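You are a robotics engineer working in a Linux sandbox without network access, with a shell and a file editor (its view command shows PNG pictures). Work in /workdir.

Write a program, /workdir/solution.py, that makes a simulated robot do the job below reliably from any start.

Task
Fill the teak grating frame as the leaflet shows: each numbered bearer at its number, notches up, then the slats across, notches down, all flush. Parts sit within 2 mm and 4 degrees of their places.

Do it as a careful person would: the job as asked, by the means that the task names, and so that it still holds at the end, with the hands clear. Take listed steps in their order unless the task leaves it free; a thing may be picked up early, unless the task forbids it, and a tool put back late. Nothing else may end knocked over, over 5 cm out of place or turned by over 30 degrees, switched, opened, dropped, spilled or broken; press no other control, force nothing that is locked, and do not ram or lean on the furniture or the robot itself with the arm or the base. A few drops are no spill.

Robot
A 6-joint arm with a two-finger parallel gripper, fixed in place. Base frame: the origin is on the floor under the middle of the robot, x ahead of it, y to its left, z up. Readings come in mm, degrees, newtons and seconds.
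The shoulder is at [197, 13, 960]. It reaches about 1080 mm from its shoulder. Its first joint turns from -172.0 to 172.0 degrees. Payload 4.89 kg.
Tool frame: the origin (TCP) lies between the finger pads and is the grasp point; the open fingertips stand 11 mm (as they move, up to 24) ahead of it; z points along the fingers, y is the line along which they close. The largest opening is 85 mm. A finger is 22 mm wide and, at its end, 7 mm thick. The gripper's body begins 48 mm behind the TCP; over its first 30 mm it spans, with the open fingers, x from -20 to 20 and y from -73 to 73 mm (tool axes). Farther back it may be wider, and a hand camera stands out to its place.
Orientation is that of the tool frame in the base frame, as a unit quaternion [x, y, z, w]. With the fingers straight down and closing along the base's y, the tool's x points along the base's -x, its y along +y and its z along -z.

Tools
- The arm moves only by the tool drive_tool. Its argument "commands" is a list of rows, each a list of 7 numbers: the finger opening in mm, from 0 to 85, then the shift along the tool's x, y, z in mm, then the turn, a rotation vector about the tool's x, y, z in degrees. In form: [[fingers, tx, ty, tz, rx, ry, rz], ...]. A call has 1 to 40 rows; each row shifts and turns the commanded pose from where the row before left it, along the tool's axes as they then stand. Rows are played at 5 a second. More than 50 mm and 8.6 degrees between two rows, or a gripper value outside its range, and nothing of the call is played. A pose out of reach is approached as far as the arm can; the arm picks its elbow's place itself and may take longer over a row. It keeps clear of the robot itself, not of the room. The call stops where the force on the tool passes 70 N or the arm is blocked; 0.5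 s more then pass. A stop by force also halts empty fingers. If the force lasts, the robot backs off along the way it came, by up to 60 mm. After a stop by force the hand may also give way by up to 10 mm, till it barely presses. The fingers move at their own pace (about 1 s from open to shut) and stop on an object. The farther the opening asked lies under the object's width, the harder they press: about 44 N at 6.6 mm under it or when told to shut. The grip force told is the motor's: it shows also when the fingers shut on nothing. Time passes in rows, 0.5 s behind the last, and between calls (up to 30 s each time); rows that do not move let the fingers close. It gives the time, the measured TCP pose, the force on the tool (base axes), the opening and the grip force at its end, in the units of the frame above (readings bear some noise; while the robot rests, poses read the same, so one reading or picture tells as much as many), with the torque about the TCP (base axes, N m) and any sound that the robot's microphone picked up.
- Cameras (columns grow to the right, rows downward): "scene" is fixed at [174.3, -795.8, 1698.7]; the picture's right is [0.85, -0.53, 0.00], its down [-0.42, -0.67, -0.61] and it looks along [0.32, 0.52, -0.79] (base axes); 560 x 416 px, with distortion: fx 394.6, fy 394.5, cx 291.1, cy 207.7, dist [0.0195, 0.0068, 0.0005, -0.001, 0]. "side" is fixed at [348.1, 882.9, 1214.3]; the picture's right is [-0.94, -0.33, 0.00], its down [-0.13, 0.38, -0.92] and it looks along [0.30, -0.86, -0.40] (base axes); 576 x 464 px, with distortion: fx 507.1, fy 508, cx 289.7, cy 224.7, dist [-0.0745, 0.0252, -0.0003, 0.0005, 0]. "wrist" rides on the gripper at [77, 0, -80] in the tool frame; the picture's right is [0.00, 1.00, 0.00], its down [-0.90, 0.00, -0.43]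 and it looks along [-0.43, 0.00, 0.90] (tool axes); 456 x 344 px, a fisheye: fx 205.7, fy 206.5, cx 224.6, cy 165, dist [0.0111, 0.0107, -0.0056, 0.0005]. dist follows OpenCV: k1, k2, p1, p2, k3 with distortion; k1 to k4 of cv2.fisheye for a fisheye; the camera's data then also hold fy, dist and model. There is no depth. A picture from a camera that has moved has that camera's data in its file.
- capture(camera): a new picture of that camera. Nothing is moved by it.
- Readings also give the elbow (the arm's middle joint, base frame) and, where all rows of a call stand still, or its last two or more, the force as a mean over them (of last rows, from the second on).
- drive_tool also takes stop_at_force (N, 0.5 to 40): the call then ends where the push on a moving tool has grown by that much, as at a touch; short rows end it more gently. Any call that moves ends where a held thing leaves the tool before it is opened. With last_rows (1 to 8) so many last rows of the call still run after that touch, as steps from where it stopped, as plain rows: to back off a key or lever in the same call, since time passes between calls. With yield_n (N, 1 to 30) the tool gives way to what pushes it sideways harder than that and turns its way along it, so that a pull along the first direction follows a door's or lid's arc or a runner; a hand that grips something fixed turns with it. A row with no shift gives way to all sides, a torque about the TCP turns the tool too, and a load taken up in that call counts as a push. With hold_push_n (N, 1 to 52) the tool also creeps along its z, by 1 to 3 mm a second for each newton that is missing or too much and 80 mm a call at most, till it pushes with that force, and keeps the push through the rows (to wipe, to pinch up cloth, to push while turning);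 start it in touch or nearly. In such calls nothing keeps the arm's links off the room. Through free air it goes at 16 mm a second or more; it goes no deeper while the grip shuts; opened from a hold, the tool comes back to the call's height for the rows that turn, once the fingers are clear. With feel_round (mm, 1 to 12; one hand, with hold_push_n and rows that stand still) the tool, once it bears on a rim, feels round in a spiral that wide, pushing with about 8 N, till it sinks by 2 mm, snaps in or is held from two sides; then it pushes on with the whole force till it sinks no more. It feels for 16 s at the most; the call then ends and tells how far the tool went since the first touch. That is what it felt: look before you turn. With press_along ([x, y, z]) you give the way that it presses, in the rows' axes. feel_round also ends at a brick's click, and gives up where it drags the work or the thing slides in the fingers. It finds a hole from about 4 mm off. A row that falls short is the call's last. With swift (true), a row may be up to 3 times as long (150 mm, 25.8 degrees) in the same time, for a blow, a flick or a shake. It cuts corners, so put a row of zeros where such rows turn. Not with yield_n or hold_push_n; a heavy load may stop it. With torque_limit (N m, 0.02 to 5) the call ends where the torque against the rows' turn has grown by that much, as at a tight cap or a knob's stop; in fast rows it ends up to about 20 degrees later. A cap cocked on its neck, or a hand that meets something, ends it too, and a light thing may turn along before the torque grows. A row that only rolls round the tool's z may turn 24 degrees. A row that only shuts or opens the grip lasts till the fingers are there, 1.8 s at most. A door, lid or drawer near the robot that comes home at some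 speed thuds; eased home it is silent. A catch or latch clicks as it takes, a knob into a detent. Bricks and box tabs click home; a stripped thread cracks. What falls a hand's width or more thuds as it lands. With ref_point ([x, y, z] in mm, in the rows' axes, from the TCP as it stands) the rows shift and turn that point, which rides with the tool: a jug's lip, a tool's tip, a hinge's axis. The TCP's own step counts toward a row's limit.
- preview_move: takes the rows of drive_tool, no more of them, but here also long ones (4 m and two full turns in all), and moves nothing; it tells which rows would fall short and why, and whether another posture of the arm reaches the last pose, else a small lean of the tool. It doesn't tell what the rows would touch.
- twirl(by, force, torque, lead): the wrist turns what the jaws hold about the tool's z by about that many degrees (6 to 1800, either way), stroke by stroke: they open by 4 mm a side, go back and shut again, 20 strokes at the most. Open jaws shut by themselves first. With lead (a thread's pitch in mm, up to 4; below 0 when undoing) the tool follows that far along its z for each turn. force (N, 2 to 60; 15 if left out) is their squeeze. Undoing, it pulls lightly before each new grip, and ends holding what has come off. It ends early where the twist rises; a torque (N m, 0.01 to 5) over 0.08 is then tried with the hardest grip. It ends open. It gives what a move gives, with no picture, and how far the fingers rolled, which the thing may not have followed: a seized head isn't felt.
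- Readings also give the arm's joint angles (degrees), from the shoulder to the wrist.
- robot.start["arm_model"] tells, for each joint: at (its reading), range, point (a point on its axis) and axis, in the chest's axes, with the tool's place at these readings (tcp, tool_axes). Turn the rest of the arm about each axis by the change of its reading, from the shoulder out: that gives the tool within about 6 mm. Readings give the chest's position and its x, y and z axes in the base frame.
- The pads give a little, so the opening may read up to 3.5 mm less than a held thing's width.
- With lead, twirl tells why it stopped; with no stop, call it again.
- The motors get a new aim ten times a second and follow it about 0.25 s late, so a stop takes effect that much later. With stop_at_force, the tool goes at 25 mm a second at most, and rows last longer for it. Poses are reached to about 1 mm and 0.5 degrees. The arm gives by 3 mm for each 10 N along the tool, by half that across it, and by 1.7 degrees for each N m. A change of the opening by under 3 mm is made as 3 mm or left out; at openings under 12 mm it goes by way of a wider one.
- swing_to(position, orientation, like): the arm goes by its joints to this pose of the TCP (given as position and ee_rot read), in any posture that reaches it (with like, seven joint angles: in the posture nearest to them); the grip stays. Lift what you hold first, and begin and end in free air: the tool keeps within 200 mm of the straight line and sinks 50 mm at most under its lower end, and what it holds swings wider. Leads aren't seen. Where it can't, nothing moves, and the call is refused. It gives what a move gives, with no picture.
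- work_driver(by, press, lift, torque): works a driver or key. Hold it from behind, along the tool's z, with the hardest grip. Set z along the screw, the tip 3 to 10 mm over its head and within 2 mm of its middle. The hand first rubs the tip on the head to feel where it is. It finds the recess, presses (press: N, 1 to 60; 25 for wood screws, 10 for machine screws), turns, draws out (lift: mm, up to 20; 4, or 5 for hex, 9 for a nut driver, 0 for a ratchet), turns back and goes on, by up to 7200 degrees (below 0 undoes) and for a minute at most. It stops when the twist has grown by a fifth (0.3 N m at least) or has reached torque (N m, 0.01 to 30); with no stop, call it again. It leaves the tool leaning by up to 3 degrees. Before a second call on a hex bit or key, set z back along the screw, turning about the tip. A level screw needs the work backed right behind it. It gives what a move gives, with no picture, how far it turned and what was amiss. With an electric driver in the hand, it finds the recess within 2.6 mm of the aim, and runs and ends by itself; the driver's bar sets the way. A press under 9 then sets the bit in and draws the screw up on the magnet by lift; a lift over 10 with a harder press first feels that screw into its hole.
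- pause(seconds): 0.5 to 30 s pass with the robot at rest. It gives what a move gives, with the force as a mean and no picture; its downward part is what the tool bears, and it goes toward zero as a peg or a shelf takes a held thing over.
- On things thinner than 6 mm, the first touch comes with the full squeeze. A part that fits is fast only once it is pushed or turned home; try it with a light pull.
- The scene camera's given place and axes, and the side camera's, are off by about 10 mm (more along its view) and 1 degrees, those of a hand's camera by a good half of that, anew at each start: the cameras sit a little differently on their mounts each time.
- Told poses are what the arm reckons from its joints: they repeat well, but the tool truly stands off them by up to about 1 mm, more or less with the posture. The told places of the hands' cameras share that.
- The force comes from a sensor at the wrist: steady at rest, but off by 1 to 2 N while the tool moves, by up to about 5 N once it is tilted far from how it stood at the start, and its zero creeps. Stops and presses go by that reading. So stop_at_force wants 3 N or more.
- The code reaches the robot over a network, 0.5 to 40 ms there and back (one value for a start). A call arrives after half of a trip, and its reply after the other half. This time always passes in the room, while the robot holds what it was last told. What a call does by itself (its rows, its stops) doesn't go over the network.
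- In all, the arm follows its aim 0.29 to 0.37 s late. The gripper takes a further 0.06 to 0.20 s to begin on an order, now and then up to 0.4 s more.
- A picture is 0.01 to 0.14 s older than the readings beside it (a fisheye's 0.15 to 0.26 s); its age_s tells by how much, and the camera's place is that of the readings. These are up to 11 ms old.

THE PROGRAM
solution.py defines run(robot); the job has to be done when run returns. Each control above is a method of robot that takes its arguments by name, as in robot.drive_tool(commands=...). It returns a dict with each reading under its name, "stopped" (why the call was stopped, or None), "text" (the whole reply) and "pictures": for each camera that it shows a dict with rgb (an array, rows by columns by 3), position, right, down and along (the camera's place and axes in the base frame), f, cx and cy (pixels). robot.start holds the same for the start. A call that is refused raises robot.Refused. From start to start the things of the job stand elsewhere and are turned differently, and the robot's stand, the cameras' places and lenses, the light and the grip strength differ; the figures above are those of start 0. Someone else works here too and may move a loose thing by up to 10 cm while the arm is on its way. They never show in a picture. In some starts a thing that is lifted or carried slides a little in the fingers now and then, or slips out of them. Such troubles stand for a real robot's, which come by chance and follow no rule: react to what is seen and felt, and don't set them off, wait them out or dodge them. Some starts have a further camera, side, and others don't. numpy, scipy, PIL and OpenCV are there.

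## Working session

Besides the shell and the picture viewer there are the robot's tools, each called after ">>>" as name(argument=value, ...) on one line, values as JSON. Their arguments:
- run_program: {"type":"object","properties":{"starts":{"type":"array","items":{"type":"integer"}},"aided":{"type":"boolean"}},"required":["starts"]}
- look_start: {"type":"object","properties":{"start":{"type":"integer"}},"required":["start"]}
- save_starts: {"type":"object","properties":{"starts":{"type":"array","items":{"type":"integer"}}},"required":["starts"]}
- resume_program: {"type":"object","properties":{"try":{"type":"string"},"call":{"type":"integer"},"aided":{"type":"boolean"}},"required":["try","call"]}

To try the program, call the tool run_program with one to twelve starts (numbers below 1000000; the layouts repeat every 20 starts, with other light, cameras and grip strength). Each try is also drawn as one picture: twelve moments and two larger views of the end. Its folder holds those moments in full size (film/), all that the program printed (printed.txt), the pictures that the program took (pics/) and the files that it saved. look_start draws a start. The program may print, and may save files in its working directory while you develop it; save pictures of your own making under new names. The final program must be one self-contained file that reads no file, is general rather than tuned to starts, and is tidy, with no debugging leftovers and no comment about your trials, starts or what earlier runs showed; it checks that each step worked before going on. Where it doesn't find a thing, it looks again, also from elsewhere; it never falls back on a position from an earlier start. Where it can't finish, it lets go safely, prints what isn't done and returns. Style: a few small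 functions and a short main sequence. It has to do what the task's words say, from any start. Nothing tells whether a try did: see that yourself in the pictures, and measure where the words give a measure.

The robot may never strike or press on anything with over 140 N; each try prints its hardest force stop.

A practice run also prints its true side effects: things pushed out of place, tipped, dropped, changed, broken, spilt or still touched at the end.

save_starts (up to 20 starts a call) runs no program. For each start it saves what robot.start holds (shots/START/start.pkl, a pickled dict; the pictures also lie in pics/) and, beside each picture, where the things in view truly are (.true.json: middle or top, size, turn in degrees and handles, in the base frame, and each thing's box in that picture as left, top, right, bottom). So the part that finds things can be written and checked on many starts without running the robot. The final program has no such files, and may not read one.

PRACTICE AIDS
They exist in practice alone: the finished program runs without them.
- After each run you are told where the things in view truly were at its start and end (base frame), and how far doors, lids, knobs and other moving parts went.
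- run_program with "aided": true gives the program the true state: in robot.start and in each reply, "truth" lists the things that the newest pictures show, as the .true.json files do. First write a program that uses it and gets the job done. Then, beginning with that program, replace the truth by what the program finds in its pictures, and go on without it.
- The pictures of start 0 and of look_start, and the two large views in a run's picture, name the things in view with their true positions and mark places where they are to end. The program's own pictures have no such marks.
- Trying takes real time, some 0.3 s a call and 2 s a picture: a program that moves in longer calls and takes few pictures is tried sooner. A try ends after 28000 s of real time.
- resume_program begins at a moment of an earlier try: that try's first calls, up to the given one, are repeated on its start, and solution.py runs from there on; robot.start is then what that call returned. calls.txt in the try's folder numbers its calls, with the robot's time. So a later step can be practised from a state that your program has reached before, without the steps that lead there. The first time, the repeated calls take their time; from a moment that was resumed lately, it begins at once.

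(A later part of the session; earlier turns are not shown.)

```bash
cd /workdir && cat solution.py | sed -n 481,960p
```

```text
def teak_patches(views, points, frame):
    """The connected patches of teak outside the frame, each grid point taken from the nearest view."""
    maps = np.array([view.teak(points) for view in views])
    slant = np.array([np.linalg.norm(points - view.centre(), axis=-1) for view in views])
    teak = np.take_along_axis(maps, np.where(np.isnan(maps), np.inf, slant).argmin(0)[None], 0)[0]
    unseen, teak = np.isnan(teak), np.nan_to_num(teak).astype(np.float32)
    mask = teak > np.maximum(0.2, cv2.dilate(teak, np.ones((7, 7))) / 2)
    mask &= ~frame_zone(points_in(frame, points), RAIL + 8)
    # The walls of the notches can be too dark to show a colour; they must not cut a bar in two.
    bridges = unseen & (cv2.dilate(mask.astype(np.uint8), np.ones((5, 5))) > 0)
    labels = mask * cv2.connectedComponents((mask | bridges).astype(np.uint8))[1]
    return [points[labels == label][:, :2] for label in np.flatnonzero(np.bincount(labels.ravel()) > 500)[1:]]


def find_bars(views, frame, around, half_x, half_y):
    """The bars that lie on the bench within an area round a place."""
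    cell, top, bars = 1.5, frame[2] - FRAME_HEIGHT + HEIGHT, []
    points = grid(half_x, half_y, cell) + [*around[:2], top - HEIGHT / 2]
    for patch in teak_patches(views, points, frame):
        for middle, yaw, length in strips(patch, cell):
            view = min(views, key=lambda view: abs(view.centre()[1] - middle[1]))
            # The strip lies at half height, but it is the top that shows at its ends.
            eye, along = view.centre(), turn(yaw)[:2, 0]
            shrink = HEIGHT / 2 / (eye[2] - top + HEIGHT / 2)
            middle = middle + shrink * ((eye[:2] - middle) @ along) * along
            bar = Bar(np.r_[middle, top, yaw], length * (1 - shrink))
            plausible = 120 < length < BEARER_LENGTHS[0] + 15 and abs(middle[1] - frame[1]) < WORK_AREA[1]
            if plausible and bar.fit_to(view, 10, (2, 1.5)) and bar.stands_out_in(view):
                bars.append(bar)
    return bars


def spot_stray(view, frame, bars, guess):
    """The pose of a strip of teak near the guess that neither frame nor bars account for, or None."""
    points, eye = grid(480, 480, 1.5) + guess.pose[:3], view.centre()

    def behind(z):
        return eye + (points - eye) * (z - eye[2]) / (guess.pose[2] - eye[2])

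    def pattern(local):
        along, across = abs(local[..., 0]) < guess.length / 2, abs(local[..., 1])
        strip, beside = along * np.clip(9.5 - across, 0, 2), along * (abs(across - 16) < 4)
        return np.dstack([strip / strip.sum(), beside / -beside.sum()])

    teak = np.minimum(2.5 * view.teak(points), 1)
    known = np.isnan(teak) | (box_distance(points, frame, *WORK_AREA) > 0)
    for depth in np.linspace(0, HEIGHT, 4):
        local = points_in(frame, behind(frame[2] - depth))
        known |= frame_zone(local, RAIL + 1) & ~frame_zone(local, -1)
        for bar in bars:
            known |= bar.distance(behind(bar.pose[2] - depth)) < 1
    new = np.where(known, 0, teak)
    evidence = np.dstack([new - 0.4 * np.nan_to_num(1 - teak), new])
    score, pose = best_match(evidence, points, pattern, np.arange(-60, 120, 1.0))
    return pose if score > 0.12 else None


# ---------------------------------------------------------------- the job

class Job:
    def __init__(self, robot):
        self.robot, self.arm = robot, Arm(robot)
        self.fix, self.mounts, self.pales = np.zeros(6), [], []
        self.frame, self.held, self.misses = None, None, 0
        self.loose, self.empty, self.filled = [], [], []

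    @property
    def bench(self):
        return self.frame[2] - FRAME_HEIGHT

    def over_frame(self, x, y, z, yaw=0):
        return compose(self.frame, np.array([x, y, z, yaw], float))

    # Looking

    def look(self):
        arm = self.arm
        arm.rest()
        view = View(self.robot.capture(camera="wrist")["pictures"]["wrist"], arm.pose, arm.reading["width"], self.fix)
        to_hand = (arm.tool * FLIP).inv()
        self.mounts.append((to_hand.apply(view.place - arm.pose[:3]), (to_hand * view.axes).as_quat()))
        self.pales.append(view.pale)
        view.pale = np.median(self.pales)
        return view

    def look_from(self, pose):
        """Lift the empty hand, go to the pose with the fingers out of the way and look."""
        arm = self.arm
        arm.rise(self.frame[2] + TIP + 25)
        arm.opening = 85.0
        arm.move(np.r_[arm.pose[:2], max(pose[2], arm.pose[2]), arm.pose[3]], pose)
        return self.look()

    def look_at_hand(self):
        """A view whose coordinates are those of the hand."""
        view = self.look()
        places, axes = zip(*self.mounts)
        view.place, view.axes, view.hand = np.mean(places, axis=0), Rotation.from_quat(axes).mean(), np.zeros(4)
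        return view

    # The frame

    def find_frame(self):
        """Search the bench for the frame; the view from above in which it was made out."""
        arm, high, edges = self.arm, WORK_HEIGHT + 320, frame_edges()
        for x, y in (650, 0), (750, 0), (650, 300), (650, -300), (500, 0):
            arm.rise(high)
            arm.move(np.array([x, y, high, 0]))
            self.frame = spot_frame(self.look())
            if self.frame is None:
                continue
            arm.move(self.over_frame(30, 0, 240))
            view = self.look()
            guesses = [self.frame + [dx, 0, dz, 0] for dx in (0, 8, -8, 16, -16) for dz in range(-36, 37, 12)]
            fits = [fit([view], lambda pose: placed(edges, pose), guess, 30, (9, 6, 4, 3, 2)) for guess in guesses]
            self.frame, support = max(fits, key=lambda result: result[1])
            if support > 0.85:
                return view
        raise Trouble("the frame was not found")

    def measure_frame(self):
        """Feel the frame's height, then measure its pose and the camera's mounting together."""
        views, edges = [self.find_frame()], frame_edges()
        top = self.arm.touch(self.over_frame(-INNER_X - RAIL / 2 - 4, 0, 40), self.frame[2] - 25)
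        if top is None:
            raise Trouble("the frame's top was not felt")
        self.fix[3:] = views[0].axes.inv().apply([0, 0, top - self.frame[2]])
        self.frame[2] = top

        def model(numbers):
            self.fix[:] = numbers[4:]
            return placed(edges, numbers[:4])

        spread = [5, 5, 0.001, 1, 0.5, 0.5, 0.5, 5, 5, 5]
        for spot in ((-30, 70, 80, 0), (-30, -70, 80, 0), (0, 0, 130, -30), (0, 0, 130, 45),
                     (60, 20, 80, 90), (-60, -20, 80, 90), (0, 0, 50, 90), (-29, 0, 55, 0)):
            views.append(self.look_from(self.over_frame(*spot)))
            numbers, support = fit(views, model, np.r_[self.frame, self.fix], spread, (7, 4, 2, 1.5))
            self.frame = numbers[:4]
        if support < 0.6:
            raise Trouble("the frame could not be measured")

    def lay_out_seats(self):
        """The seats by name, in the order in which they are to be filled."""
        seats = {}
        for i, length in enumerate(BEARER_LENGTHS):
            seats[f"bearer {i + 1}"] = Bar(self.over_frame(PITCH * (i - 2.5), 0, 0, 90), length)
        for i in range(7):
            seats[f"slat {i + 1}"] = Bar(self.over_frame(0, PITCH * (3 - i), 0), SLAT_LENGTH)
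        self.empty = list(seats.values())
        return seats

    # Finding a loose bar

    def survey(self, ahead=0):
        """Find the loose bars on both sides of the frame."""
        views = [self.look_from(self.over_frame(ahead, y, 290)) for y in (560, 410, 260, -260, -410, -560)]
        self.loose = find_bars(views, self.frame, self.frame, 480, 800)

    def inspect(self, guess):
        """Look from above at a place where a bar was seen; the bar that lies there right way up, or None."""
        view = self.look_from(compose(guess.pose, np.array([-10, 0, 170, 0])))

        def near(bar):
            return guess.distance(bar.pose[:3]) < 110

        kept = [bar for bar in self.loose if bar is not guess and (not near(bar) or bar.shows_in(view))]
        seen = [bar for bar in find_bars([view], self.frame, guess.pose, 270, 270)
                if near(bar) and not bar.tip_needed(view) and all(old.distance(bar.pose[:3]) > 4 for old in kept)]
        self.loose = kept + seen
        return next((bar for bar in seen if np.linalg.norm((bar.pose - guess.pose)[:2]) < 15), None)

    def locate(self, seat):
        """The loose bar for this seat, as just seen from above, or None."""
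        def misfit(bar):
            return abs(bar.length - seat.length) // (4.5 if seat.is_bearer else 7), abs(bar.pose[1] - self.frame[1])

        for ahead in None, 0, 60, -60:
            if ahead is not None:
                self.survey(ahead)
            tried = []
            for _ in range(4):
                guess = min((bar for bar in self.loose if bar not in tried), key=misfit, default=None)
                if guess is None or (ahead is None and misfit(guess)[0] > 0):
                    break
                bar = self.inspect(guess)
                if bar and misfit(bar)[0] == 0:
                    bar.length = seat.length
                    return bar
                tried.append(bar)
        return None

    # Picking up and setting down

    def room(self, points, bar=None, over_board=False):
        """The least distance from the points to the other bars and to the frame or its board."""
        half = (INNER_X + RAIL + 25, INNER_Y + RAIL + 22) if over_board else (BOARD_X, BOARD_Y)
        gaps = [other.distance(points) for other in self.loose if other is not bar]
        return np.min(gaps + [box_distance(points, self.frame, *half)])

    def plan_grip(self, bar):
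        """Where the bar is to sit in the hand, as near its middle as room and reach allow, or None."""
        if bar.is_bearer:
            places, best, depths = PITCH * np.arange(-3.5, 4), 10, (15, 8)
        else:
            places, best, depths = np.arange(-109, 110, 17.0), 29, (5.5,)
        places = [*places, bar.length / 2 - 12, 12 - bar.length / 2]
        for x in sorted(places, key=lambda x: abs(x - best) + 100 * (not bar.handy(x))):
            for depth in depths:
                fingers = grid(12, 12, 4) * [1, (NARROW / 2 + 7 + depth / 5) / 12, 1]
                for y in 0, 2, -2:
                    grip = np.array([x, y, depth - TIP, 0])
                    hand = compose(bar.pose, inverse(grip))
                    room = self.room(points_from(hand, fingers), bar, over_board=depth < 9)
                    if room > 1.5 and self.arm.reaches(hand + [0, 0, 25, 0]):
                        return grip
        return None

    def note_held(self, bar):
        """Note the bar as gripped: the fingers have centred it and turned it their way."""
        self.held = Bar(compose(inverse(self.arm.pose), bar.pose) * [1, 0, 1, 0], bar.length)

    def take(self, bar, grip):
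        """Pick the bar up; False where it does not lie as it did."""
        arm = self.arm
        self.loose.remove(bar)
        arm.opening = NARROW
        arm.move(compose(bar.pose, inverse(grip)) + [0, 0, 25, 0])
        view = self.look()
        if not (bar.fit_to(view, 0.01, (5, 3, 2)) and bar.shows_in(view)):
            return False
        target = compose(bar.pose, inverse(grip))
        arm.settle(target + [0, 0, grip[2] + TIP + 3, 0], 0.6)
        arm.lower(target[2], force=6, step=3)
        if arm.pose[2] > target[2] + 2 or abs(arm.grip() - WIDTH) > 1.5:
            arm.fingers(NARROW)
            return False
        self.note_held(bar)
        arm.rise(self.frame[2] + 20 + HEIGHT - grip[2])
        return True

    def free_spot(self, tip):
        """A pose of the hand from which the held bar can be laid, or tipped, on the bench."""
        outline = grid(self.held.length / 2 + 10, 44 if tip else 8, 8) + [0, 15 * tip, 0]
        lean = np.radians(LEAN * tip)
        wrist_shifts = np.zeros(4), WRIST[2] * np.array([0, np.sin(lean), np.cos(lean) - 1, 0])

        def merit(spot):
            hand = compose(spot, inverse(self.held.pose))
            reached = all(self.arm.reaches(compose(hand, way) + [0, 0, 85, 0]) for way in wrist_shifts)
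            return reached, min(18, self.room(points_from(spot, outline)))

        sides = (1, -1) if self.held.is_bearer else (-1, 1)
        spots = [self.over_frame(0, y * side, HEIGHT - FRAME_HEIGHT) for side in sides for y in range(230, 600, 4)]
        return compose(max(spots, key=merit), inverse(self.held.pose))

    def set_down(self, tip=0):
        """Lay the held bar on the bench, tipping it over to its left (1) or right (-1) on the way."""
        arm = self.arm
        above = self.free_spot(tip)
        above[2] = arm.pose[2]
        arm.move(above, step=CARRY)
        arm.move(arm.pose, step=CARRY, lean=LEAN * tip)
        arm.lower(self.bench + TIP, force=10)
        if tip:
            aside = turn(above[3])[:, 1] * tip
            arm.release_sweeping(24 * aside)
            arm.shift(25 * aside + [0, 0, 35], 5)
        else:
            arm.release()

    # Seating a bar

    def check_hand(self):
        """Measure how the bar sits in the fingers now; it may have slid."""
        view = self.look_at_hand()
        if self.arm.reading["width"] < WIDTH - 5:
            raise Slipped("a bar left the fingers")
        shape = self.held.edges()
        slope = np.outer(shape[:, 0] / 100, [0, 0, 1, 0, 0, 0])
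        numbers, _ = fit([view], lambda numbers: placed(shape + numbers[4] * slope, numbers[:4]),
                         np.r_[self.held.pose, 0], [5, 3, 2, 3, 2], (5, 3, 2, 1.5))
        return numbers[:4]

    def insert(self, seat):
        """Carry the held bar to the seat and work it in; False where it is still in the hand."""
        arm = self.arm
        target, z = compose(seat.pose, inverse(self.held.pose)), arm.pose[2]
        arm.move(np.r_[self.frame[0], arm.pose[1], z, arm.pose[3]], np.r_[target[:2], z, target[3]], step=CARRY)
        for _ in range(2):
            target = compose(seat.pose, inverse(self.check_hand()))
            arm.settle(target + [0, 0, HEIGHT + 6, 0])
            # Beside a slat the fingertips come down on the bearers before it is flush.
            goal = target[2] if seat.is_bearer else self.frame[2] + TIP
            arm.lower(goal + 0.7, step=1.5)
            for size in 0, 1.2, 1.6, 2.0, 2.5:
                if size:
                    arm.wiggle(size)
                if arm.pose[2] < goal + 1.7 + size / 2:
                    arm.release()
                    return True
            arm.rise(z)
        return False

    def note_if_flush(self, seat, top):
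        """Count the seat as filled where the bar in it was felt flush with the frame."""
        flush = top is not None and abs(top - self.frame[2]) < 1.2
        if flush:
            self.empty.remove(seat)
            self.filled.append(seat)
        return flush

    def seat_bar(self, seat):
        """One go at a seat; False where a bar ended somewhere else and has to be looked for."""
        wanted = self.locate(seat)
        if wanted is None:
            return False
        # Where the fingers have no room, a neighbour is laid aside first.
        for bar in sorted(self.loose, key=lambda bar: wanted.distance(bar.pose[:3]))[:3]:
            grip = self.plan_grip(bar)
            if grip is not None:
                break
        else:
            raise Trouble("a bar cannot be reached")
        if not self.take(bar, grip):
            return False
        if bar is wanted and bar.handy(grip[0]) and self.insert(seat):
            return self.note_if_flush(seat, self.arm.touch(seat.pose + [0, 0, 15, 0], self.frame[2] - 4))
        self.set_down()
        return False

    # A bar that fell, was moved or was laid aside

    def track(self, length):
        """Find the stray bar, first near the hand, and look straight down on it: the bar and the view."""
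        hand = np.r_[self.arm.pose[:2], self.frame[2], self.arm.pose[3]]
        for pose in [hand] + [self.over_frame(0, y, 0) for y in (0, 300, -300, 520, -520)]:
            for height in 240, 160, 120:
                view = self.look_from(pose + [0, 0, height, 0])
                pose = spot_stray(view, self.frame, self.loose + self.filled, Bar(pose, length))
                if pose is None:
                    break
            else:
                return Bar(pose, length), view
        raise Trouble("a bar was not found")

    def feel(self, place):
        return self.arm.touch(np.r_[place[:2], self.frame[2] + 40, place[3]], self.bench + 8)

    def grab(self, bar, depth):
        """Take the stray bar from just over it; False where the fingers find no room or no bar."""
        arm, top = self.arm, bar.pose[2]
        opening = 45 if top - depth > self.frame[2] else NARROW + 5
        arm.rise(top + TIP + 10)
        arm.fingers(opening)
        arm.lower(top + TIP - depth, force=6)
        if arm.pose[2] > top + TIP - 3 or not WIDTH - 3 < arm.grip() < HEIGHT + 7:
            arm.fingers(opening)
            return False
        self.note_held(bar)
        if not arm.pull():
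            arm.fingers(opening)
            return False
        arm.rise(self.frame[2] + TIP + 65)
        return True

    def pry(self, seat):
        """Pinch a slat that is stuck aslant with the fingers' corners, between two bearers, and lay it on top."""
        arm = self.arm
        arm.rise(seat.pose[2] + TIP + 20)
        arm.opening = 33.0
        arm.move(seat.along(-7) + [0, 0, TIP + 20, 0], recline=30)
        arm.lower(seat.pose[2] + TIP - 8)
        if arm.grip() > WIDTH - 3 and arm.pull():
            arm.shift(turn(seat.pose[3]) @ [PITCH / 2, 0, 0], 5)
            arm.lower(seat.pose[2] + TIP)
        arm.fingers(33.0)
        arm.shift([0, 0, 25], 10)

    def seat_under(self, bar):
        """The empty seat of its own size along which the bar lies, or None."""
        ends = np.array([bar.along(-60)[:3], bar.along(60)[:3]])
        return next((seat for seat in self.empty if seat.length == bar.length and seat.distance(ends).max() < 3), None)

    def move_to_bench(self, bar, places, tip):
        """Try to lay the stray bar on the free bench, gripping it elsewhere after repeated misses."""
        top = self.feel(places[self.misses % len(places)]) if self.misses > 1 else bar.pose[2]
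        self.misses += 1
        if top is not None and self.grab(Bar(np.r_[bar.pose[:2], top, bar.pose[3]], bar.length), 7 if tip else 14):
            self.set_down(tip)
            self.misses = 0

    def retrieve(self, length):
        """One step with the stray bar; True once it sits in a seat or lies right way up on the bench."""
        bar, view = self.track(length)
        places = [bar.along(x * length) for x in (0, 0, -0.15, 0.15, -0.3, 0.3, -0.44, 0.44)]
        places = [place for place in places if self.arm.reaches(place + [0, 0, TIP + 40, 0])]
        top = self.feel(places[0]) if places else None
        if top is None:
            return False
        bar.pose[2], seat = top, self.seat_under(bar)
        if seat and self.note_if_flush(seat, top):
            return True
        on_bench = top < self.bench + HEIGHT + 1
        tip = bar.tip_needed(view, on_side=top < self.bench + (WIDTH + HEIGHT) / 2) if on_bench else 0
        if on_bench and not tip:
            self.loose.append(bar)
            return True
        if seat and not seat.is_bearer and self.misses and top < self.frame[2] + 10:
            self.misses = 0
            self.pry(seat)
        else:
            self.move_to_bench(bar, places, tip)
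        return False

    # The whole

    def fill(self, seat):
        """Work on till the seat is filled."""
        in_order = True
        for _ in range(24):
            if seat in self.filled:
                return
            try:
                in_order = self.seat_bar(seat) if in_order else self.retrieve(seat.length)
            except Slipped:
                in_order = False
        if seat not in self.filled:
            raise Trouble("a bar would not go in")

    def look_over(self):
        """Lift the hand clear and check that the filled seats still hold their bars."""
        view = self.look_from(self.over_frame(30, 0, 200))
        self.filled = [seat for seat in self.filled if seat.shows_in(view)]

    def let_go(self):
        """Put down whatever is still held, where it is, and lift the hand away."""
        arm = self.arm
        with suppress(Trouble, self.robot.Refused):
            if arm.opening == 0 and arm.reading["width"] > 5:
                with suppress(Slipped):
                    arm.lower(arm.pose[2] - 120)
                arm.release()
            arm.rise(arm.pose[2] + 120)


def run(robot):
    job, seats = Job(robot), {}
    try:
        job.measure_frame()
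        seats = job.lay_out_seats()
        job.survey()
        for seat in seats.values():
            job.fill(seat)
        job.look_over()
    except (Trouble, robot.Refused) as trouble:
        print("Stopped:", trouble)
        job.let_go()
    missing = [name for name, seat in seats.items() if seat not in job.filled]
    if missing or not seats:
        print("Not in the frame:", ", ".join(missing) or "all parts")
```

```bash
cd /workdir && python3 - <<'E'
import glob,cv2,numpy as np
ims=[]
for s in [120,221,322,423,524,625,726,827,928,1029]:
    f=sorted(glob.glob(f'runs/030_start{s}/pics/*wrist.png'))[-1]
    im=cv2.imread(f); cv2.putText(im,str(s),(5,20),0,0.7,(0,0,255),2); ims.append(im)
ims+= [np.zeros_like(ims[0])]*2
cv2.imwrite('/tmp/ends030.png',np.vstack([np.hstack(ims[i:i+4]) for i in (0,4,8)]))
E
for s in 120 221 322 423 524 625 726 827 928 1029; do echo $s $(wc -l < runs/030_start$s/calls.txt) $(grep -ci "left the tool" runs/030_start$s/calls.txt); done; head -12 runs/030_start423/calls.txt | cut -c1-200
```

```text
120 403 0
221 368 0
322 421 0
423 519 0
524 403 0
625 363 0
726 366 0
827 362 0
928 503 0
1029 427 0
1 1.2 s drive_tool
2 4.3 s drive_tool
3 5.3 s drive_tool
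4 5.3 s capture
5 7.2 s drive_tool
6 8.2 s drive_tool
7 8.3 s capture
8 10.8 s drive_tool
9 15.1 s drive_tool
10 16.4 s drive_tool
11 17.6 s drive_tool
12 19.4 s drive_tool
```

View /tmp/ends030.png

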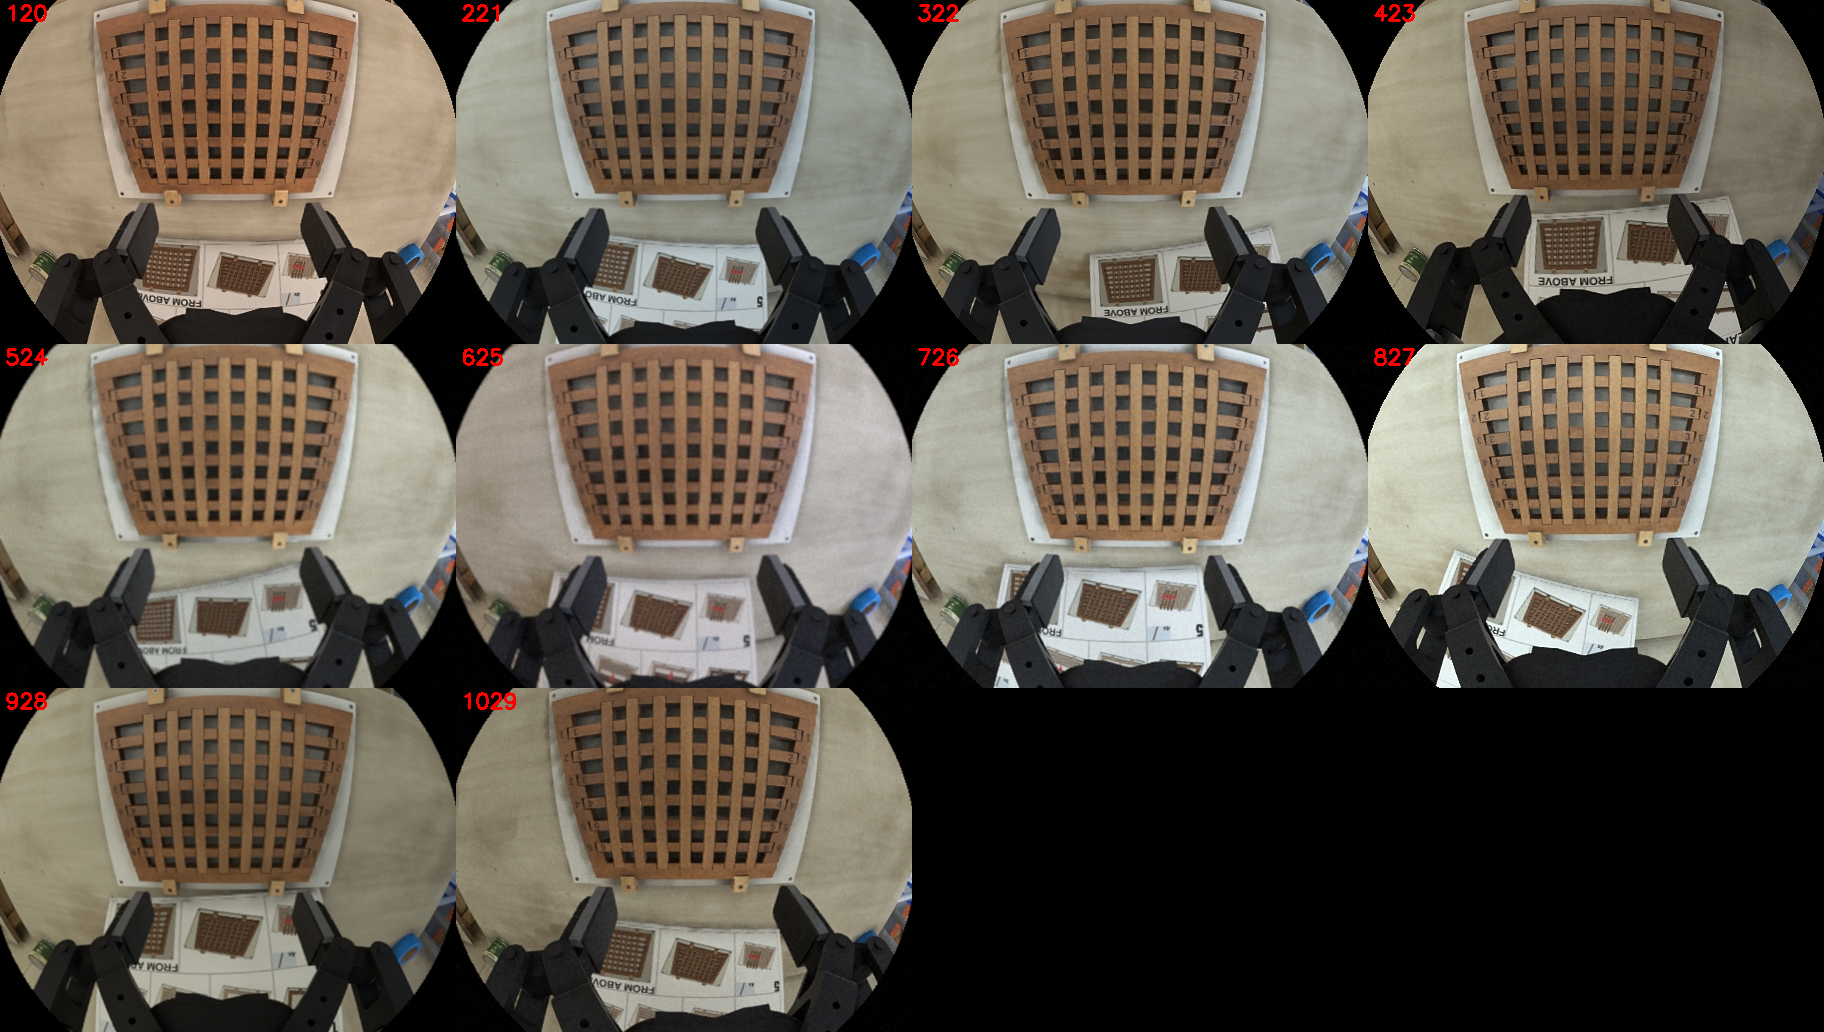

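>>> run_program(starts=[130,231,332,433,534,635,736,837,938,1039])

```text
start 130: the program ran to its end; ended at 603 s after 370 calls; force stops 0; side effects: none; picture: runs/031_start130/film.png
truly, at the start (base frame, mm): grating bearer middle [660.0, 333.0, 749.0], turned -1.0 degrees; grating bearer middle [769.0, 487.0, 749.0], turned -9.0 degrees; grating bearer middle [688.0, 239.0, 749.0], turned 4.0 degrees; grating bearer middle [648.0, 369.0, 749.0], turned -1.0 degrees; grating bearer middle [692.0, 288.0, 749.0], turned -1.0 degrees; grating bearer middle [592.0, 423.0, 749.0], turned -1.0 degrees; grating slat middle [697.0, -237.0, 749.0], turned -3.0 degrees; grating slat middle [723.0, -285.0, 749.0], turned 1.0 degrees; grating slat middle [657.0, -320.0, 749.0], turned 0.0 degrees; grating slat middle [676.0, -363.0, 749.0], turned 2.0 degrees; grating slat middle [658.0, -400.0, 749.0], turned 0.0 degrees; grating slat middle [646.0, -477.0, 749.0], turned 6.0 degrees; grating slat middle [647.0, -575.0, 749.0], turned 160.0 degrees
truly, at the end (base frame, mm): grating bearer middle [567.0, 0.0, 758.0], turned 90.0 degrees; grating bearer middle [601.0, 0.0, 758.0], turned 90.0 degrees; grating bearer middle [635.0, 0.0, 758.0], turned 90.0 degrees; grating bearer middle [669.0, 0.0, 758.0], turned 90.0 degrees; grating bearer middle [703.0, 0.0, 758.0], turned 90.0 degrees; grating bearer middle [737.0, 0.0, 758.0], turned 90.0 degrees; grating slat middle [652.0, 102.0, 758.0], turned 0.0 degrees; grating slat middle [652.0, 68.0, 758.0], turned 0.0 degrees; grating slat middle [652.0, 34.0, 758.0], turned 0.0 degrees; grating slat middle [652.0, 0.0, 758.0], turned 0.0 degrees; grating slat middle [651.0, -34.0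, 758.0], turned 0.0 degrees; grating slat middle [652.0, -68.0, 758.0], turned 0.0 degrees; grating slat middle [652.0, -102.0, 758.0], turned 180.0 degrees; leaflet middle [1053.0, -63.0, 873.0], turned -88.0 degrees

start 231: the program ran to its end; ended at 697 s after 435 calls; force stops 0; side effects: none; picture: runs/031_start231/film.png
truly, at the start (base frame, mm): grating bearer middle [729.0, 321.0, 749.0], turned -179.0 degrees; grating bearer middle [621.0, 502.0, 749.0], turned 15.0 degrees; grating bearer middle [668.0, 225.0, 749.0], turned 0.0 degrees; grating bearer middle [666.0, 367.0, 749.0], turned 0.0 degrees; grating bearer middle [686.0, 271.0, 749.0], turned 1.0 degrees; grating bearer middle [619.0, 411.0, 749.0], turned 6.0 degrees; grating slat middle [806.0, -230.0, 749.0], turned 175.0 degrees; grating slat middle [669.0, -278.0, 749.0], turned 1.0 degrees; grating slat middle [623.0, -320.0, 749.0], turned -1.0 degrees; grating slat middle [604.0, -354.0, 749.0], turned 180.0 degrees; grating slat middle [670.0, -400.0, 749.0], turned 4.0 degrees; grating slat middle [647.0, -455.0, 749.0], turned -4.0 degrees; grating slat middle [630.0, -504.0, 749.0], turned 176.0 degrees
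truly, at the end (base frame, mm): grating bearer middle [567.0, 0.0, 758.0], turned -90.0 degrees; grating bearer middle [601.0, 0.0, 758.0], turned 90.0 degrees; grating bearer middle [635.0, 0.0, 758.0], turned 90.0 degrees; grating bearer middle [669.0, 0.0, 758.0], turned 90.0 degrees; grating bearer middle [703.0, 0.0, 758.0], turned 90.0 degrees; grating bearer middle [737.0, 0.0, 758.0], turned 90.0 degrees; grating slat middle [652.0, 101.0, 758.0], turned 180.0 degrees; grating slat middle [652.0, 67.0, 758.0], turned 0.0 degrees; grating slat middle [652.0, 33.0, 758.0], turned 0.0 degrees; grating slat middle [652.0, -1.0, 758.0], turned 180.0 degrees; grating slat middle [652.0, -34.0, 758.0], turned 0.0 degrees; grating slat middle [652.0, -68.0, 758.0], turned 0.0 degrees; grating slat middle [652.0, -103.0, 758.0], turned 180.0 degrees; leaflet middle [1047.0, 2.0, 873.0], turned -92.0 degrees

start 332: the program ran to its end; ended at 669 s after 426 calls; force stops 0; side effects: none; picture: runs/031_start332/film.png
truly, at the start (base frame, mm): grating bearer middle [601.0, 271.0, 749.0], turned -1.0 degrees; grating bearer middle [684.0, 478.0, 749.0], turned -165.0 degrees; grating bearer middle [598.0, 185.0, 749.0], turned 7.0 degrees; grating bearer middle [593.0, 316.0, 749.0], turned -4.0 degrees; grating bearer middle [602.0, 233.0, 749.0], turned 0.0 degrees; grating bearer middle [592.0, 375.0, 749.0], turned 0.0 degrees; grating slat middle [565.0, -282.0, 749.0], turned -7.0 degrees; grating slat middle [610.0, -338.0, 749.0], turned 0.0 degrees; grating slat middle [599.0, -373.0, 749.0], turned -1.0 degrees; grating slat middle [608.0, -408.0, 749.0], turned -1.0 degrees; grating slat middle [608.0, -450.0, 749.0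], turned 0.0 degrees; grating slat middle [661.0, -499.0, 749.0], turned 8.0 degrees; grating slat middle [596.0, -597.0, 749.0], turned -11.0 degrees
truly, at the end (base frame, mm): grating bearer middle [517.0, -50.0, 758.0], turned 90.0 degrees; grating bearer middle [551.0, -50.0, 758.0], turned -90.0 degrees; grating bearer middle [585.0, -50.0, 758.0], turned 90.0 degrees; grating bearer middle [619.0, -50.0, 758.0], turned 90.0 degrees; grating bearer middle [653.0, -50.0, 758.0], turned 90.0 degrees; grating bearer middle [687.0, -50.0, 758.0], turned 90.0 degrees; grating slat middle [602.0, 52.0, 758.0], turned 0.0 degrees; grating slat middle [602.0, 18.0, 758.0], turned 0.0 degrees; grating slat middle [602.0, -16.0, 758.0], turned 0.0 degrees; grating slat middle [602.0, -50.0, 758.0], turned 0.0 degrees; grating slat middle [602.0, -84.0, 758.0], turned 0.0 degrees; grating slat middle [602.0, -118.0, 758.0], turned 0.0 degrees; grating slat middle [602.0, -152.0, 758.0], turned 0.0 degrees; leaflet middle [934.0, -162.0, 873.0], turned -78.0 degrees

start 433: the program ran to its end; ended at 962 s after 539 calls; force stops 0; side effects: none; picture: runs/031_start433/film.png
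truly, at the start (base frame, mm): grating bearer middle [652.0, 276.0, 749.0], turned 0.0 degrees; grating bearer middle [691.0, 428.0, 749.0], turned 7.0 degrees; grating bearer middle [712.0, 203.0, 749.0], turned 0.0 degrees; grating bearer middle [655.0, 317.0, 749.0], turned -2.0 degrees; grating bearer middle [604.0, 241.0, 749.0], turned -2.0 degrees; grating bearer middle [671.0, 359.0, 749.0], turned -2.0 degrees; grating slat middle [660.0, -300.0, 749.0], turned 0.0 degrees; grating slat middle [658.0, -330.0, 749.0], turned 0.0 degrees; grating slat middle [668.0, -375.0, 749.0], turned -1.0 degrees; grating slat middle [652.0, -414.0, 749.0], turned 0.0 degrees; grating slat middle [658.0, -450.0, 749.0], turned 0.0 degrees; grating slat middle [703.0, -515.0, 749.0], turned 1.0 degrees; grating slat middle [736.0, -589.0, 749.0], turned -178.0 degrees
truly, at the end (base frame, mm): grating bearer middle [567.0, -50.0, 758.0], turned 90.0 degrees; grating bearer middle [601.0, -50.0, 758.0], turned 90.0 degrees; grating bearer middle [635.0, -50.0, 758.0], turned 90.0 degrees; grating bearer middle [669.0, -51.0, 758.0], turned 90.0 degrees; grating bearer middle [703.0, -50.0, 758.0], turned 90.0 degrees; grating bearer middle [737.0, -51.0, 758.0], turned 90.0 degrees; grating slat middle [652.0, 52.0, 758.0], turned 0.0 degrees; grating slat middle [652.0, 18.0, 758.0], turned 0.0 degrees; grating slat middle [652.0, -16.0, 758.0], turned 0.0 degrees; grating slat middle [652.0, -50.0, 758.0], turned 0.0 degrees; grating slat middle [652.0, -84.0, 758.0], turned 0.0 degrees; grating slat middle [652.0, -118.0, 758.0], turned 0.0 degrees; grating slat middle [652.0, -152.0, 758.0], turned 180.0 degrees; leaflet middle [1002.0, -39.0, 873.0], turned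 -82.0 degrees

start 534: the program ran to its end; ended at 662 s after 422 calls; force stops 0; side effects: none; picture: runs/031_start534/film.png
truly, at the start (base frame, mm): grating bearer middle [758.0, 433.0, 749.0], turned -1.0 degrees; grating bearer middle [780.0, 595.0, 749.0], turned -10.0 degrees; grating bearer middle [739.0, 327.0, 749.0], turned -3.0 degrees; grating bearer middle [830.0, 470.0, 749.0], turned 1.0 degrees; grating bearer middle [709.0, 377.0, 749.0], turned -5.0 degrees; grating bearer middle [744.0, 528.0, 749.0], turned 4.0 degrees; grating slat middle [804.0, -131.0, 749.0], turned -9.0 degrees; grating slat middle [758.0, -180.0, 749.0], turned 0.0 degrees; grating slat middle [751.0, -226.0, 749.0], turned 0.0 degrees; grating slat middle [821.0, -269.0, 749.0], turned 180.0 degrees; grating slat middle [767.0, -327.0, 749.0], turned 2.0 degrees; grating slat middle [938.0, -404.0, 749.0], turned 179.0 degrees; grating slat middle [698.0, -497.0, 749.0], turned -180.0 degrees
truly, at the end (base frame, mm): grating bearer middle [667.0, 100.0, 758.0], turned 90.0 degrees; grating bearer middle [701.0, 100.0, 758.0], turned 90.0 degrees; grating bearer middle [735.0, 100.0, 758.0], turned 90.0 degrees; grating bearer middle [769.0, 100.0, 758.0], turned 90.0 degrees; grating bearer middle [803.0, 100.0, 758.0], turned 90.0 degrees; grating bearer middle [837.0, 100.0, 758.0], turned 90.0 degrees; grating slat middle [752.0, 202.0, 758.0], turned 0.0 degrees; grating slat middle [752.0, 168.0, 758.0], turned 0.0 degrees; grating slat middle [752.0, 134.0, 758.0], turned 0.0 degrees; grating slat middle [752.0, 100.0, 758.0], turned 180.0 degrees; grating slat middle [752.0, 66.0, 758.0], turned 0.0 degrees; grating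 slat middle [752.0, 32.0, 758.0], turned -180.0 degrees; grating slat middle [752.0, -2.0, 758.0], turned -180.0 degrees; leaflet middle [1083.0, 154.0, 873.0], turned -108.0 degrees

start 635: the program ran to its end; ended at 658 s after 417 calls; force stops 0; side effects: none; picture: runs/031_start635/film.png
truly, at the start (base frame, mm): grating bearer middle [614.0, 321.0, 749.0], turned 2.0 degrees; grating bearer middle [640.0, 485.0, 749.0], turned -175.0 degrees; grating bearer middle [591.0, 236.0, 749.0], turned 1.0 degrees; grating bearer middle [634.0, 366.0, 749.0], turned 0.0 degrees; grating bearer middle [602.0, 283.0, 749.0], turned 0.0 degrees; grating bearer middle [615.0, 411.0, 749.0], turned -3.0 degrees; grating slat middle [610.0, -232.0, 749.0], turned 8.0 degrees; grating slat middle [654.0, -281.0, 749.0], turned 1.0 degrees; grating slat middle [616.0, -321.0, 749.0], turned 3.0 degrees; grating slat middle [592.0, -360.0, 749.0], turned 0.0 degrees; grating slat middle [609.0, -393.0, 749.0], turned 2.0 degrees; grating slat middle [613.0, -469.0, 749.0], turned 1.0 degrees; grating slat middle [641.0, -569.0, 749.0], turned -146.0 degrees
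truly, at the end (base frame, mm): grating bearer middle [517.0, 0.0, 758.0], turned 90.0 degrees; grating bearer middle [551.0, 0.0, 758.0], turned -90.0 degrees; grating bearer middle [585.0, 0.0, 758.0], turned 90.0 degrees; grating bearer middle [619.0, 0.0, 758.0], turned 90.0 degrees; grating bearer middle [653.0, 0.0, 758.0], turned 90.0 degrees; grating bearer middle [687.0, 0.0, 758.0], turned 90.0 degrees; grating slat middle [602.0, 102.0, 758.0], turned 0.0 degrees; grating slat middle [602.0, 68.0, 758.0], turned 0.0 degrees; grating slat middle [602.0, 34.0, 758.0], turned 0.0 degrees; grating slat middle [602.0, 0.0, 758.0], turned 0.0 degrees; grating slat middle [602.0, -34.0, 758.0], turned 0.0 degrees; grating slat middle [602.0, -68.0, 758.0], turned 0.0 degrees; grating slat middle [602.0, -102.0, 758.0], turned -180.0 degrees; leaflet middle [952.0, 59.0, 873.0], turned -74.0 degrees

start 736: the program ran to its end; ended at 662 s after 413 calls; force stops 0; side effects: none; picture: runs/031_start736/film.png
truly, at the start (base frame, mm): grating bearer middle [725.0, 417.0, 749.0], turned 0.0 degrees; grating bearer middle [802.0, 573.0, 749.0], turned 173.0 degrees; grating bearer middle [687.0, 340.0, 749.0], turned -1.0 degrees; grating bearer middle [702.0, 461.0, 749.0], turned 5.0 degrees; grating bearer middle [702.0, 383.0, 749.0], turned 0.0 degrees; grating bearer middle [719.0, 509.0, 749.0], turned 0.0 degrees; grating slat middle [695.0, -117.0, 749.0], turned 2.0 degrees; grating slat middle [680.0, -172.0, 749.0], turned 7.0 degrees; grating slat middle [767.0, -219.0, 749.0], turned 0.0 degrees; grating slat middle [644.0, -257.0, 749.0], turned 1.0 degrees; grating slat middle [679.0, -296.0, 749.0], turned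 -1.0 degrees; grating slat middle [693.0, -342.0, 749.0], turned 2.0 degrees; grating slat middle [646.0, -455.0, 749.0], turned -174.0 degrees
truly, at the end (base frame, mm): grating bearer middle [617.0, 100.0, 758.0], turned 90.0 degrees; grating bearer middle [651.0, 100.0, 758.0], turned -90.0 degrees; grating bearer middle [685.0, 99.0, 758.0], turned 90.0 degrees; grating bearer middle [719.0, 99.0, 758.0], turned 90.0 degrees; grating bearer middle [753.0, 100.0, 758.0], turned 90.0 degrees; grating bearer middle [787.0, 100.0, 758.0], turned 90.0 degrees; grating slat middle [702.0, 201.0, 758.0], turned 0.0 degrees; grating slat middle [702.0, 167.0, 758.0], turned 0.0 degrees; grating slat middle [702.0, 133.0, 758.0], turned 0.0 degrees; grating slat middle [702.0, 99.0, 758.0], turned 0.0 degrees; grating slat middle [702.0, 66.0, 758.0], turned 0.0 degrees; grating slat middle [702.0, 32.0, 758.0], turned 0.0 degrees; grating slat middle [702.0, -2.0, 758.0], turned 180.0 degrees; leaflet middle [1064.0, -22.0, 873.0], turned -90.0 degrees

start 837: the program ran to its end; ended at 558 s after 370 calls; force stops 0; side effects: none; picture: runs/031_start837/film.png
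truly, at the start (base frame, mm): grating bearer middle [619.0, 279.0, 749.0], turned -1.0 degrees; grating bearer middle [641.0, 411.0, 749.0], turned -2.0 degrees; grating bearer middle [655.0, 186.0, 749.0], turned 1.0 degrees; grating bearer middle [647.0, 322.0, 749.0], turned -4.0 degrees; grating bearer middle [603.0, 234.0, 749.0], turned -1.0 degrees; grating bearer middle [645.0, 371.0, 749.0], turned -1.0 degrees; grating slat middle [687.0, -272.0, 749.0], turned -2.0 degrees; grating slat middle [616.0, -329.0, 749.0], turned -3.0 degrees; grating slat middle [647.0, -370.0, 749.0], turned 1.0 degrees; grating slat middle [655.0, -413.0, 749.0], turned 3.0 degrees; grating slat middle [658.0, -450.0, 749.0], turned 0.0 degrees; grating slat middle [655.0, -483.0, 749.0], turned -1.0 degrees; grating slat middle [621.0, -622.0, 749.0], turned 117.0 degrees
truly, at the end (base frame, mm): grating bearer middle [567.0, -50.0, 758.0], turned 90.0 degrees; grating bearer middle [601.0, -50.0, 758.0], turned 90.0 degrees; grating bearer middle [635.0, -50.0, 758.0], turned 90.0 degrees; grating bearer middle [669.0, -50.0, 758.0], turned 90.0 degrees; grating bearer middle [703.0, -50.0, 758.0], turned 90.0 degrees; grating bearer middle [737.0, -50.0, 758.0], turned 90.0 degrees; grating slat middle [652.0, 52.0, 758.0], turned 0.0 degrees; grating slat middle [652.0, 18.0, 758.0], turned 0.0 degrees; grating slat middle [652.0, -16.0, 758.0], turned 0.0 degrees; grating slat middle [652.0, -50.0, 758.0], turned 0.0 degrees; grating slat middle [652.0, -84.0, 758.0], turned 0.0 degrees; grating slat middle [652.0, -118.0, 758.0], turned 0.0 degrees; grating slat middle [652.0, -152.0, 758.0], turned 180.0 degrees; leaflet middle [971.0, 75.0, 873.0], turned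 -99.0 degrees

start 938: the program ran to its end; ended at 710 s after 461 calls; force stops 0; side effects: none; picture: runs/031_start938/film.png
truly, at the start (base frame, mm): grating bearer middle [720.0, 383.0, 749.0], turned 0.0 degrees; grating bearer middle [777.0, 550.0, 749.0], turned 10.0 degrees; grating bearer middle [668.0, 274.0, 749.0], turned 4.0 degrees; grating bearer middle [702.0, 419.0, 749.0], turned 0.0 degrees; grating bearer middle [696.0, 325.0, 749.0], turned 0.0 degrees; grating bearer middle [697.0, 481.0, 749.0], turned 1.0 degrees; grating slat middle [669.0, -185.0, 749.0], turned 2.0 degrees; grating slat middle [738.0, -234.0, 749.0], turned -179.0 degrees; grating slat middle [700.0, -270.0, 749.0], turned 0.0 degrees; grating slat middle [652.0, -310.0, 749.0], turned -2.0 degrees; grating slat middle [687.0, -349.0, 749.0], turned -3.0 degrees; grating slat middle [694.0, -398.0, 749.0], turned -1.0 degrees; grating slat middle [661.0, -449.0, 749.0], turned 2.0 degrees
truly, at the end (base frame, mm): grating bearer middle [617.0, 50.0, 758.0], turned 90.0 degrees; grating bearer middle [651.0, 50.0, 758.0], turned 90.0 degrees; grating bearer middle [685.0, 50.0, 758.0], turned 90.0 degrees; grating bearer middle [719.0, 50.0, 758.0], turned 90.0 degrees; grating bearer middle [753.0, 50.0, 758.0], turned 90.0 degrees; grating bearer middle [787.0, 50.0, 758.0], turned 90.0 degrees; grating slat middle [702.0, 152.0, 758.0], turned 0.0 degrees; grating slat middle [702.0, 118.0, 758.0], turned 180.0 degrees; grating slat middle [702.0, 84.0, 758.0], turned 0.0 degrees; grating slat middle [702.0, 50.0, 758.0], turned 0.0 degrees; grating slat middle [702.0, 16.0, 758.0], turned 0.0 degrees; grating slat middle [702.0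, -18.0, 758.0], turned 0.0 degrees; grating slat middle [702.0, -52.0, 758.0], turned 0.0 degrees; leaflet middle [1033.0, 61.0, 873.0], turned -78.0 degrees

start 1039: the program ran to its end; ended at 677 s after 417 calls; force stops 0; side effects: none; picture: runs/031_start1039/film.png
truly, at the start (base frame, mm): grating bearer middle [685.0, 378.0, 749.0], turned -1.0 degrees; grating bearer middle [629.0, 554.0, 749.0], turned -4.0 degrees; grating bearer middle [698.0, 286.0, 749.0], turned 5.0 degrees; grating bearer middle [637.0, 413.0, 749.0], turned 1.0 degrees; grating bearer middle [629.0, 334.0, 749.0], turned 1.0 degrees; grating bearer middle [709.0, 503.0, 749.0], turned 3.0 degrees; grating slat middle [604.0, -188.0, 749.0], turned 1.0 degrees; grating slat middle [717.0, -224.0, 749.0], turned -1.0 degrees; grating slat middle [720.0, -267.0, 749.0], turned -178.0 degrees; grating slat middle [643.0, -305.0, 749.0], turned 0.0 degrees; grating slat middle [687.0, -351.0, 749.0], turned -1.0 degrees; grating slat middle [658.0, -398.0, 749.0], turned 1.0 degrees; grating slat middle [609.0, -543.0, 749.0], turned -20.0 degrees
truly, at the end (base frame, mm): grating bearer middle [567.0, 50.0, 758.0], turned 90.0 degrees; grating bearer middle [601.0, 50.0, 758.0], turned 90.0 degrees; grating bearer middle [635.0, 50.0, 758.0], turned 90.0 degrees; grating bearer middle [669.0, 50.0, 758.0], turned 90.0 degrees; grating bearer middle [703.0, 50.0, 758.0], turned 90.0 degrees; grating bearer middle [737.0, 50.0, 758.0], turned 90.0 degrees; grating slat middle [652.0, 152.0, 758.0], turned 0.0 degrees; grating slat middle [652.0, 118.0, 758.0], turned 0.0 degrees; grating slat middle [652.0, 84.0, 758.0], turned -180.0 degrees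; grating slat middle [652.0, 49.0, 758.0], turned 0.0 degrees; grating slat middle [652.0, 15.0, 758.0], turned 0.0 degrees; grating slat middle [652.0, -18.0, 758.0], turned 0.0 degrees; grating slat middle [652.0, -52.0, 758.0], turned 0.0 degrees; leaflet middle [1017.0, 44.0, 873.0], turned -77.0 degrees
```

```bash
cd /workdir && cmp solution.py final.py && cmp solution.py runs/031_start433/solution.py && echo same; python3 - <<'E'
import glob,cv2,numpy as np
ims=[]
for s in [130, 231, 332, 433, 534, 635, 736, 837, 938, 1039]:
    fs=sorted(glob.glob(f'runs/031_start{s}/pics/*wrist.png'))
    print(s,len(fs),repr(open(f'runs/031_start{s}/printed.txt').read()))
    im=cv2.imread(fs[-1]); cv2.putText(im,str(s),(5,20),0,0.7,(0,0,255),2); ims.append(im)
ims+= [np.zeros_like(ims[0])]*2
cv2.imwrite('/tmp/ends031.png',np.vstack([np.hstack(ims[i:i+4]) for i in (0,4,8)]))
E
ls runs/031_start433/pics | head -8; cat $(ls runs/031_start433/pics/*wrist.json | sed -n 20p)
```

```text
same
130 57 ''
231 72 ''
332 67 ''
433 85 ''
534 73 ''
635 67 ''
736 67 ''
837 57 ''
938 78 ''
1039 67 ''
000_scene.json
000_scene.png
000_side.json
000_side.png
000_wrist.json
000_wrist.png
003_wrist.json
003_wrist.png
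{"position": [566.2, -144.6, 892.0], "right": [-1.0, 0.0089, -0.0051], "down": [0.0058, 0.901, 0.4338], "along": [0.0084, 0.4338, -0.901], "f": 205.7, "cx": 224.6, "cy": 165.0, "fy": 206.5, "dist": [0.0111, 0.0107, -0.0056, 0.0005], "model": "fisheye", "age_s": 0.219}
```

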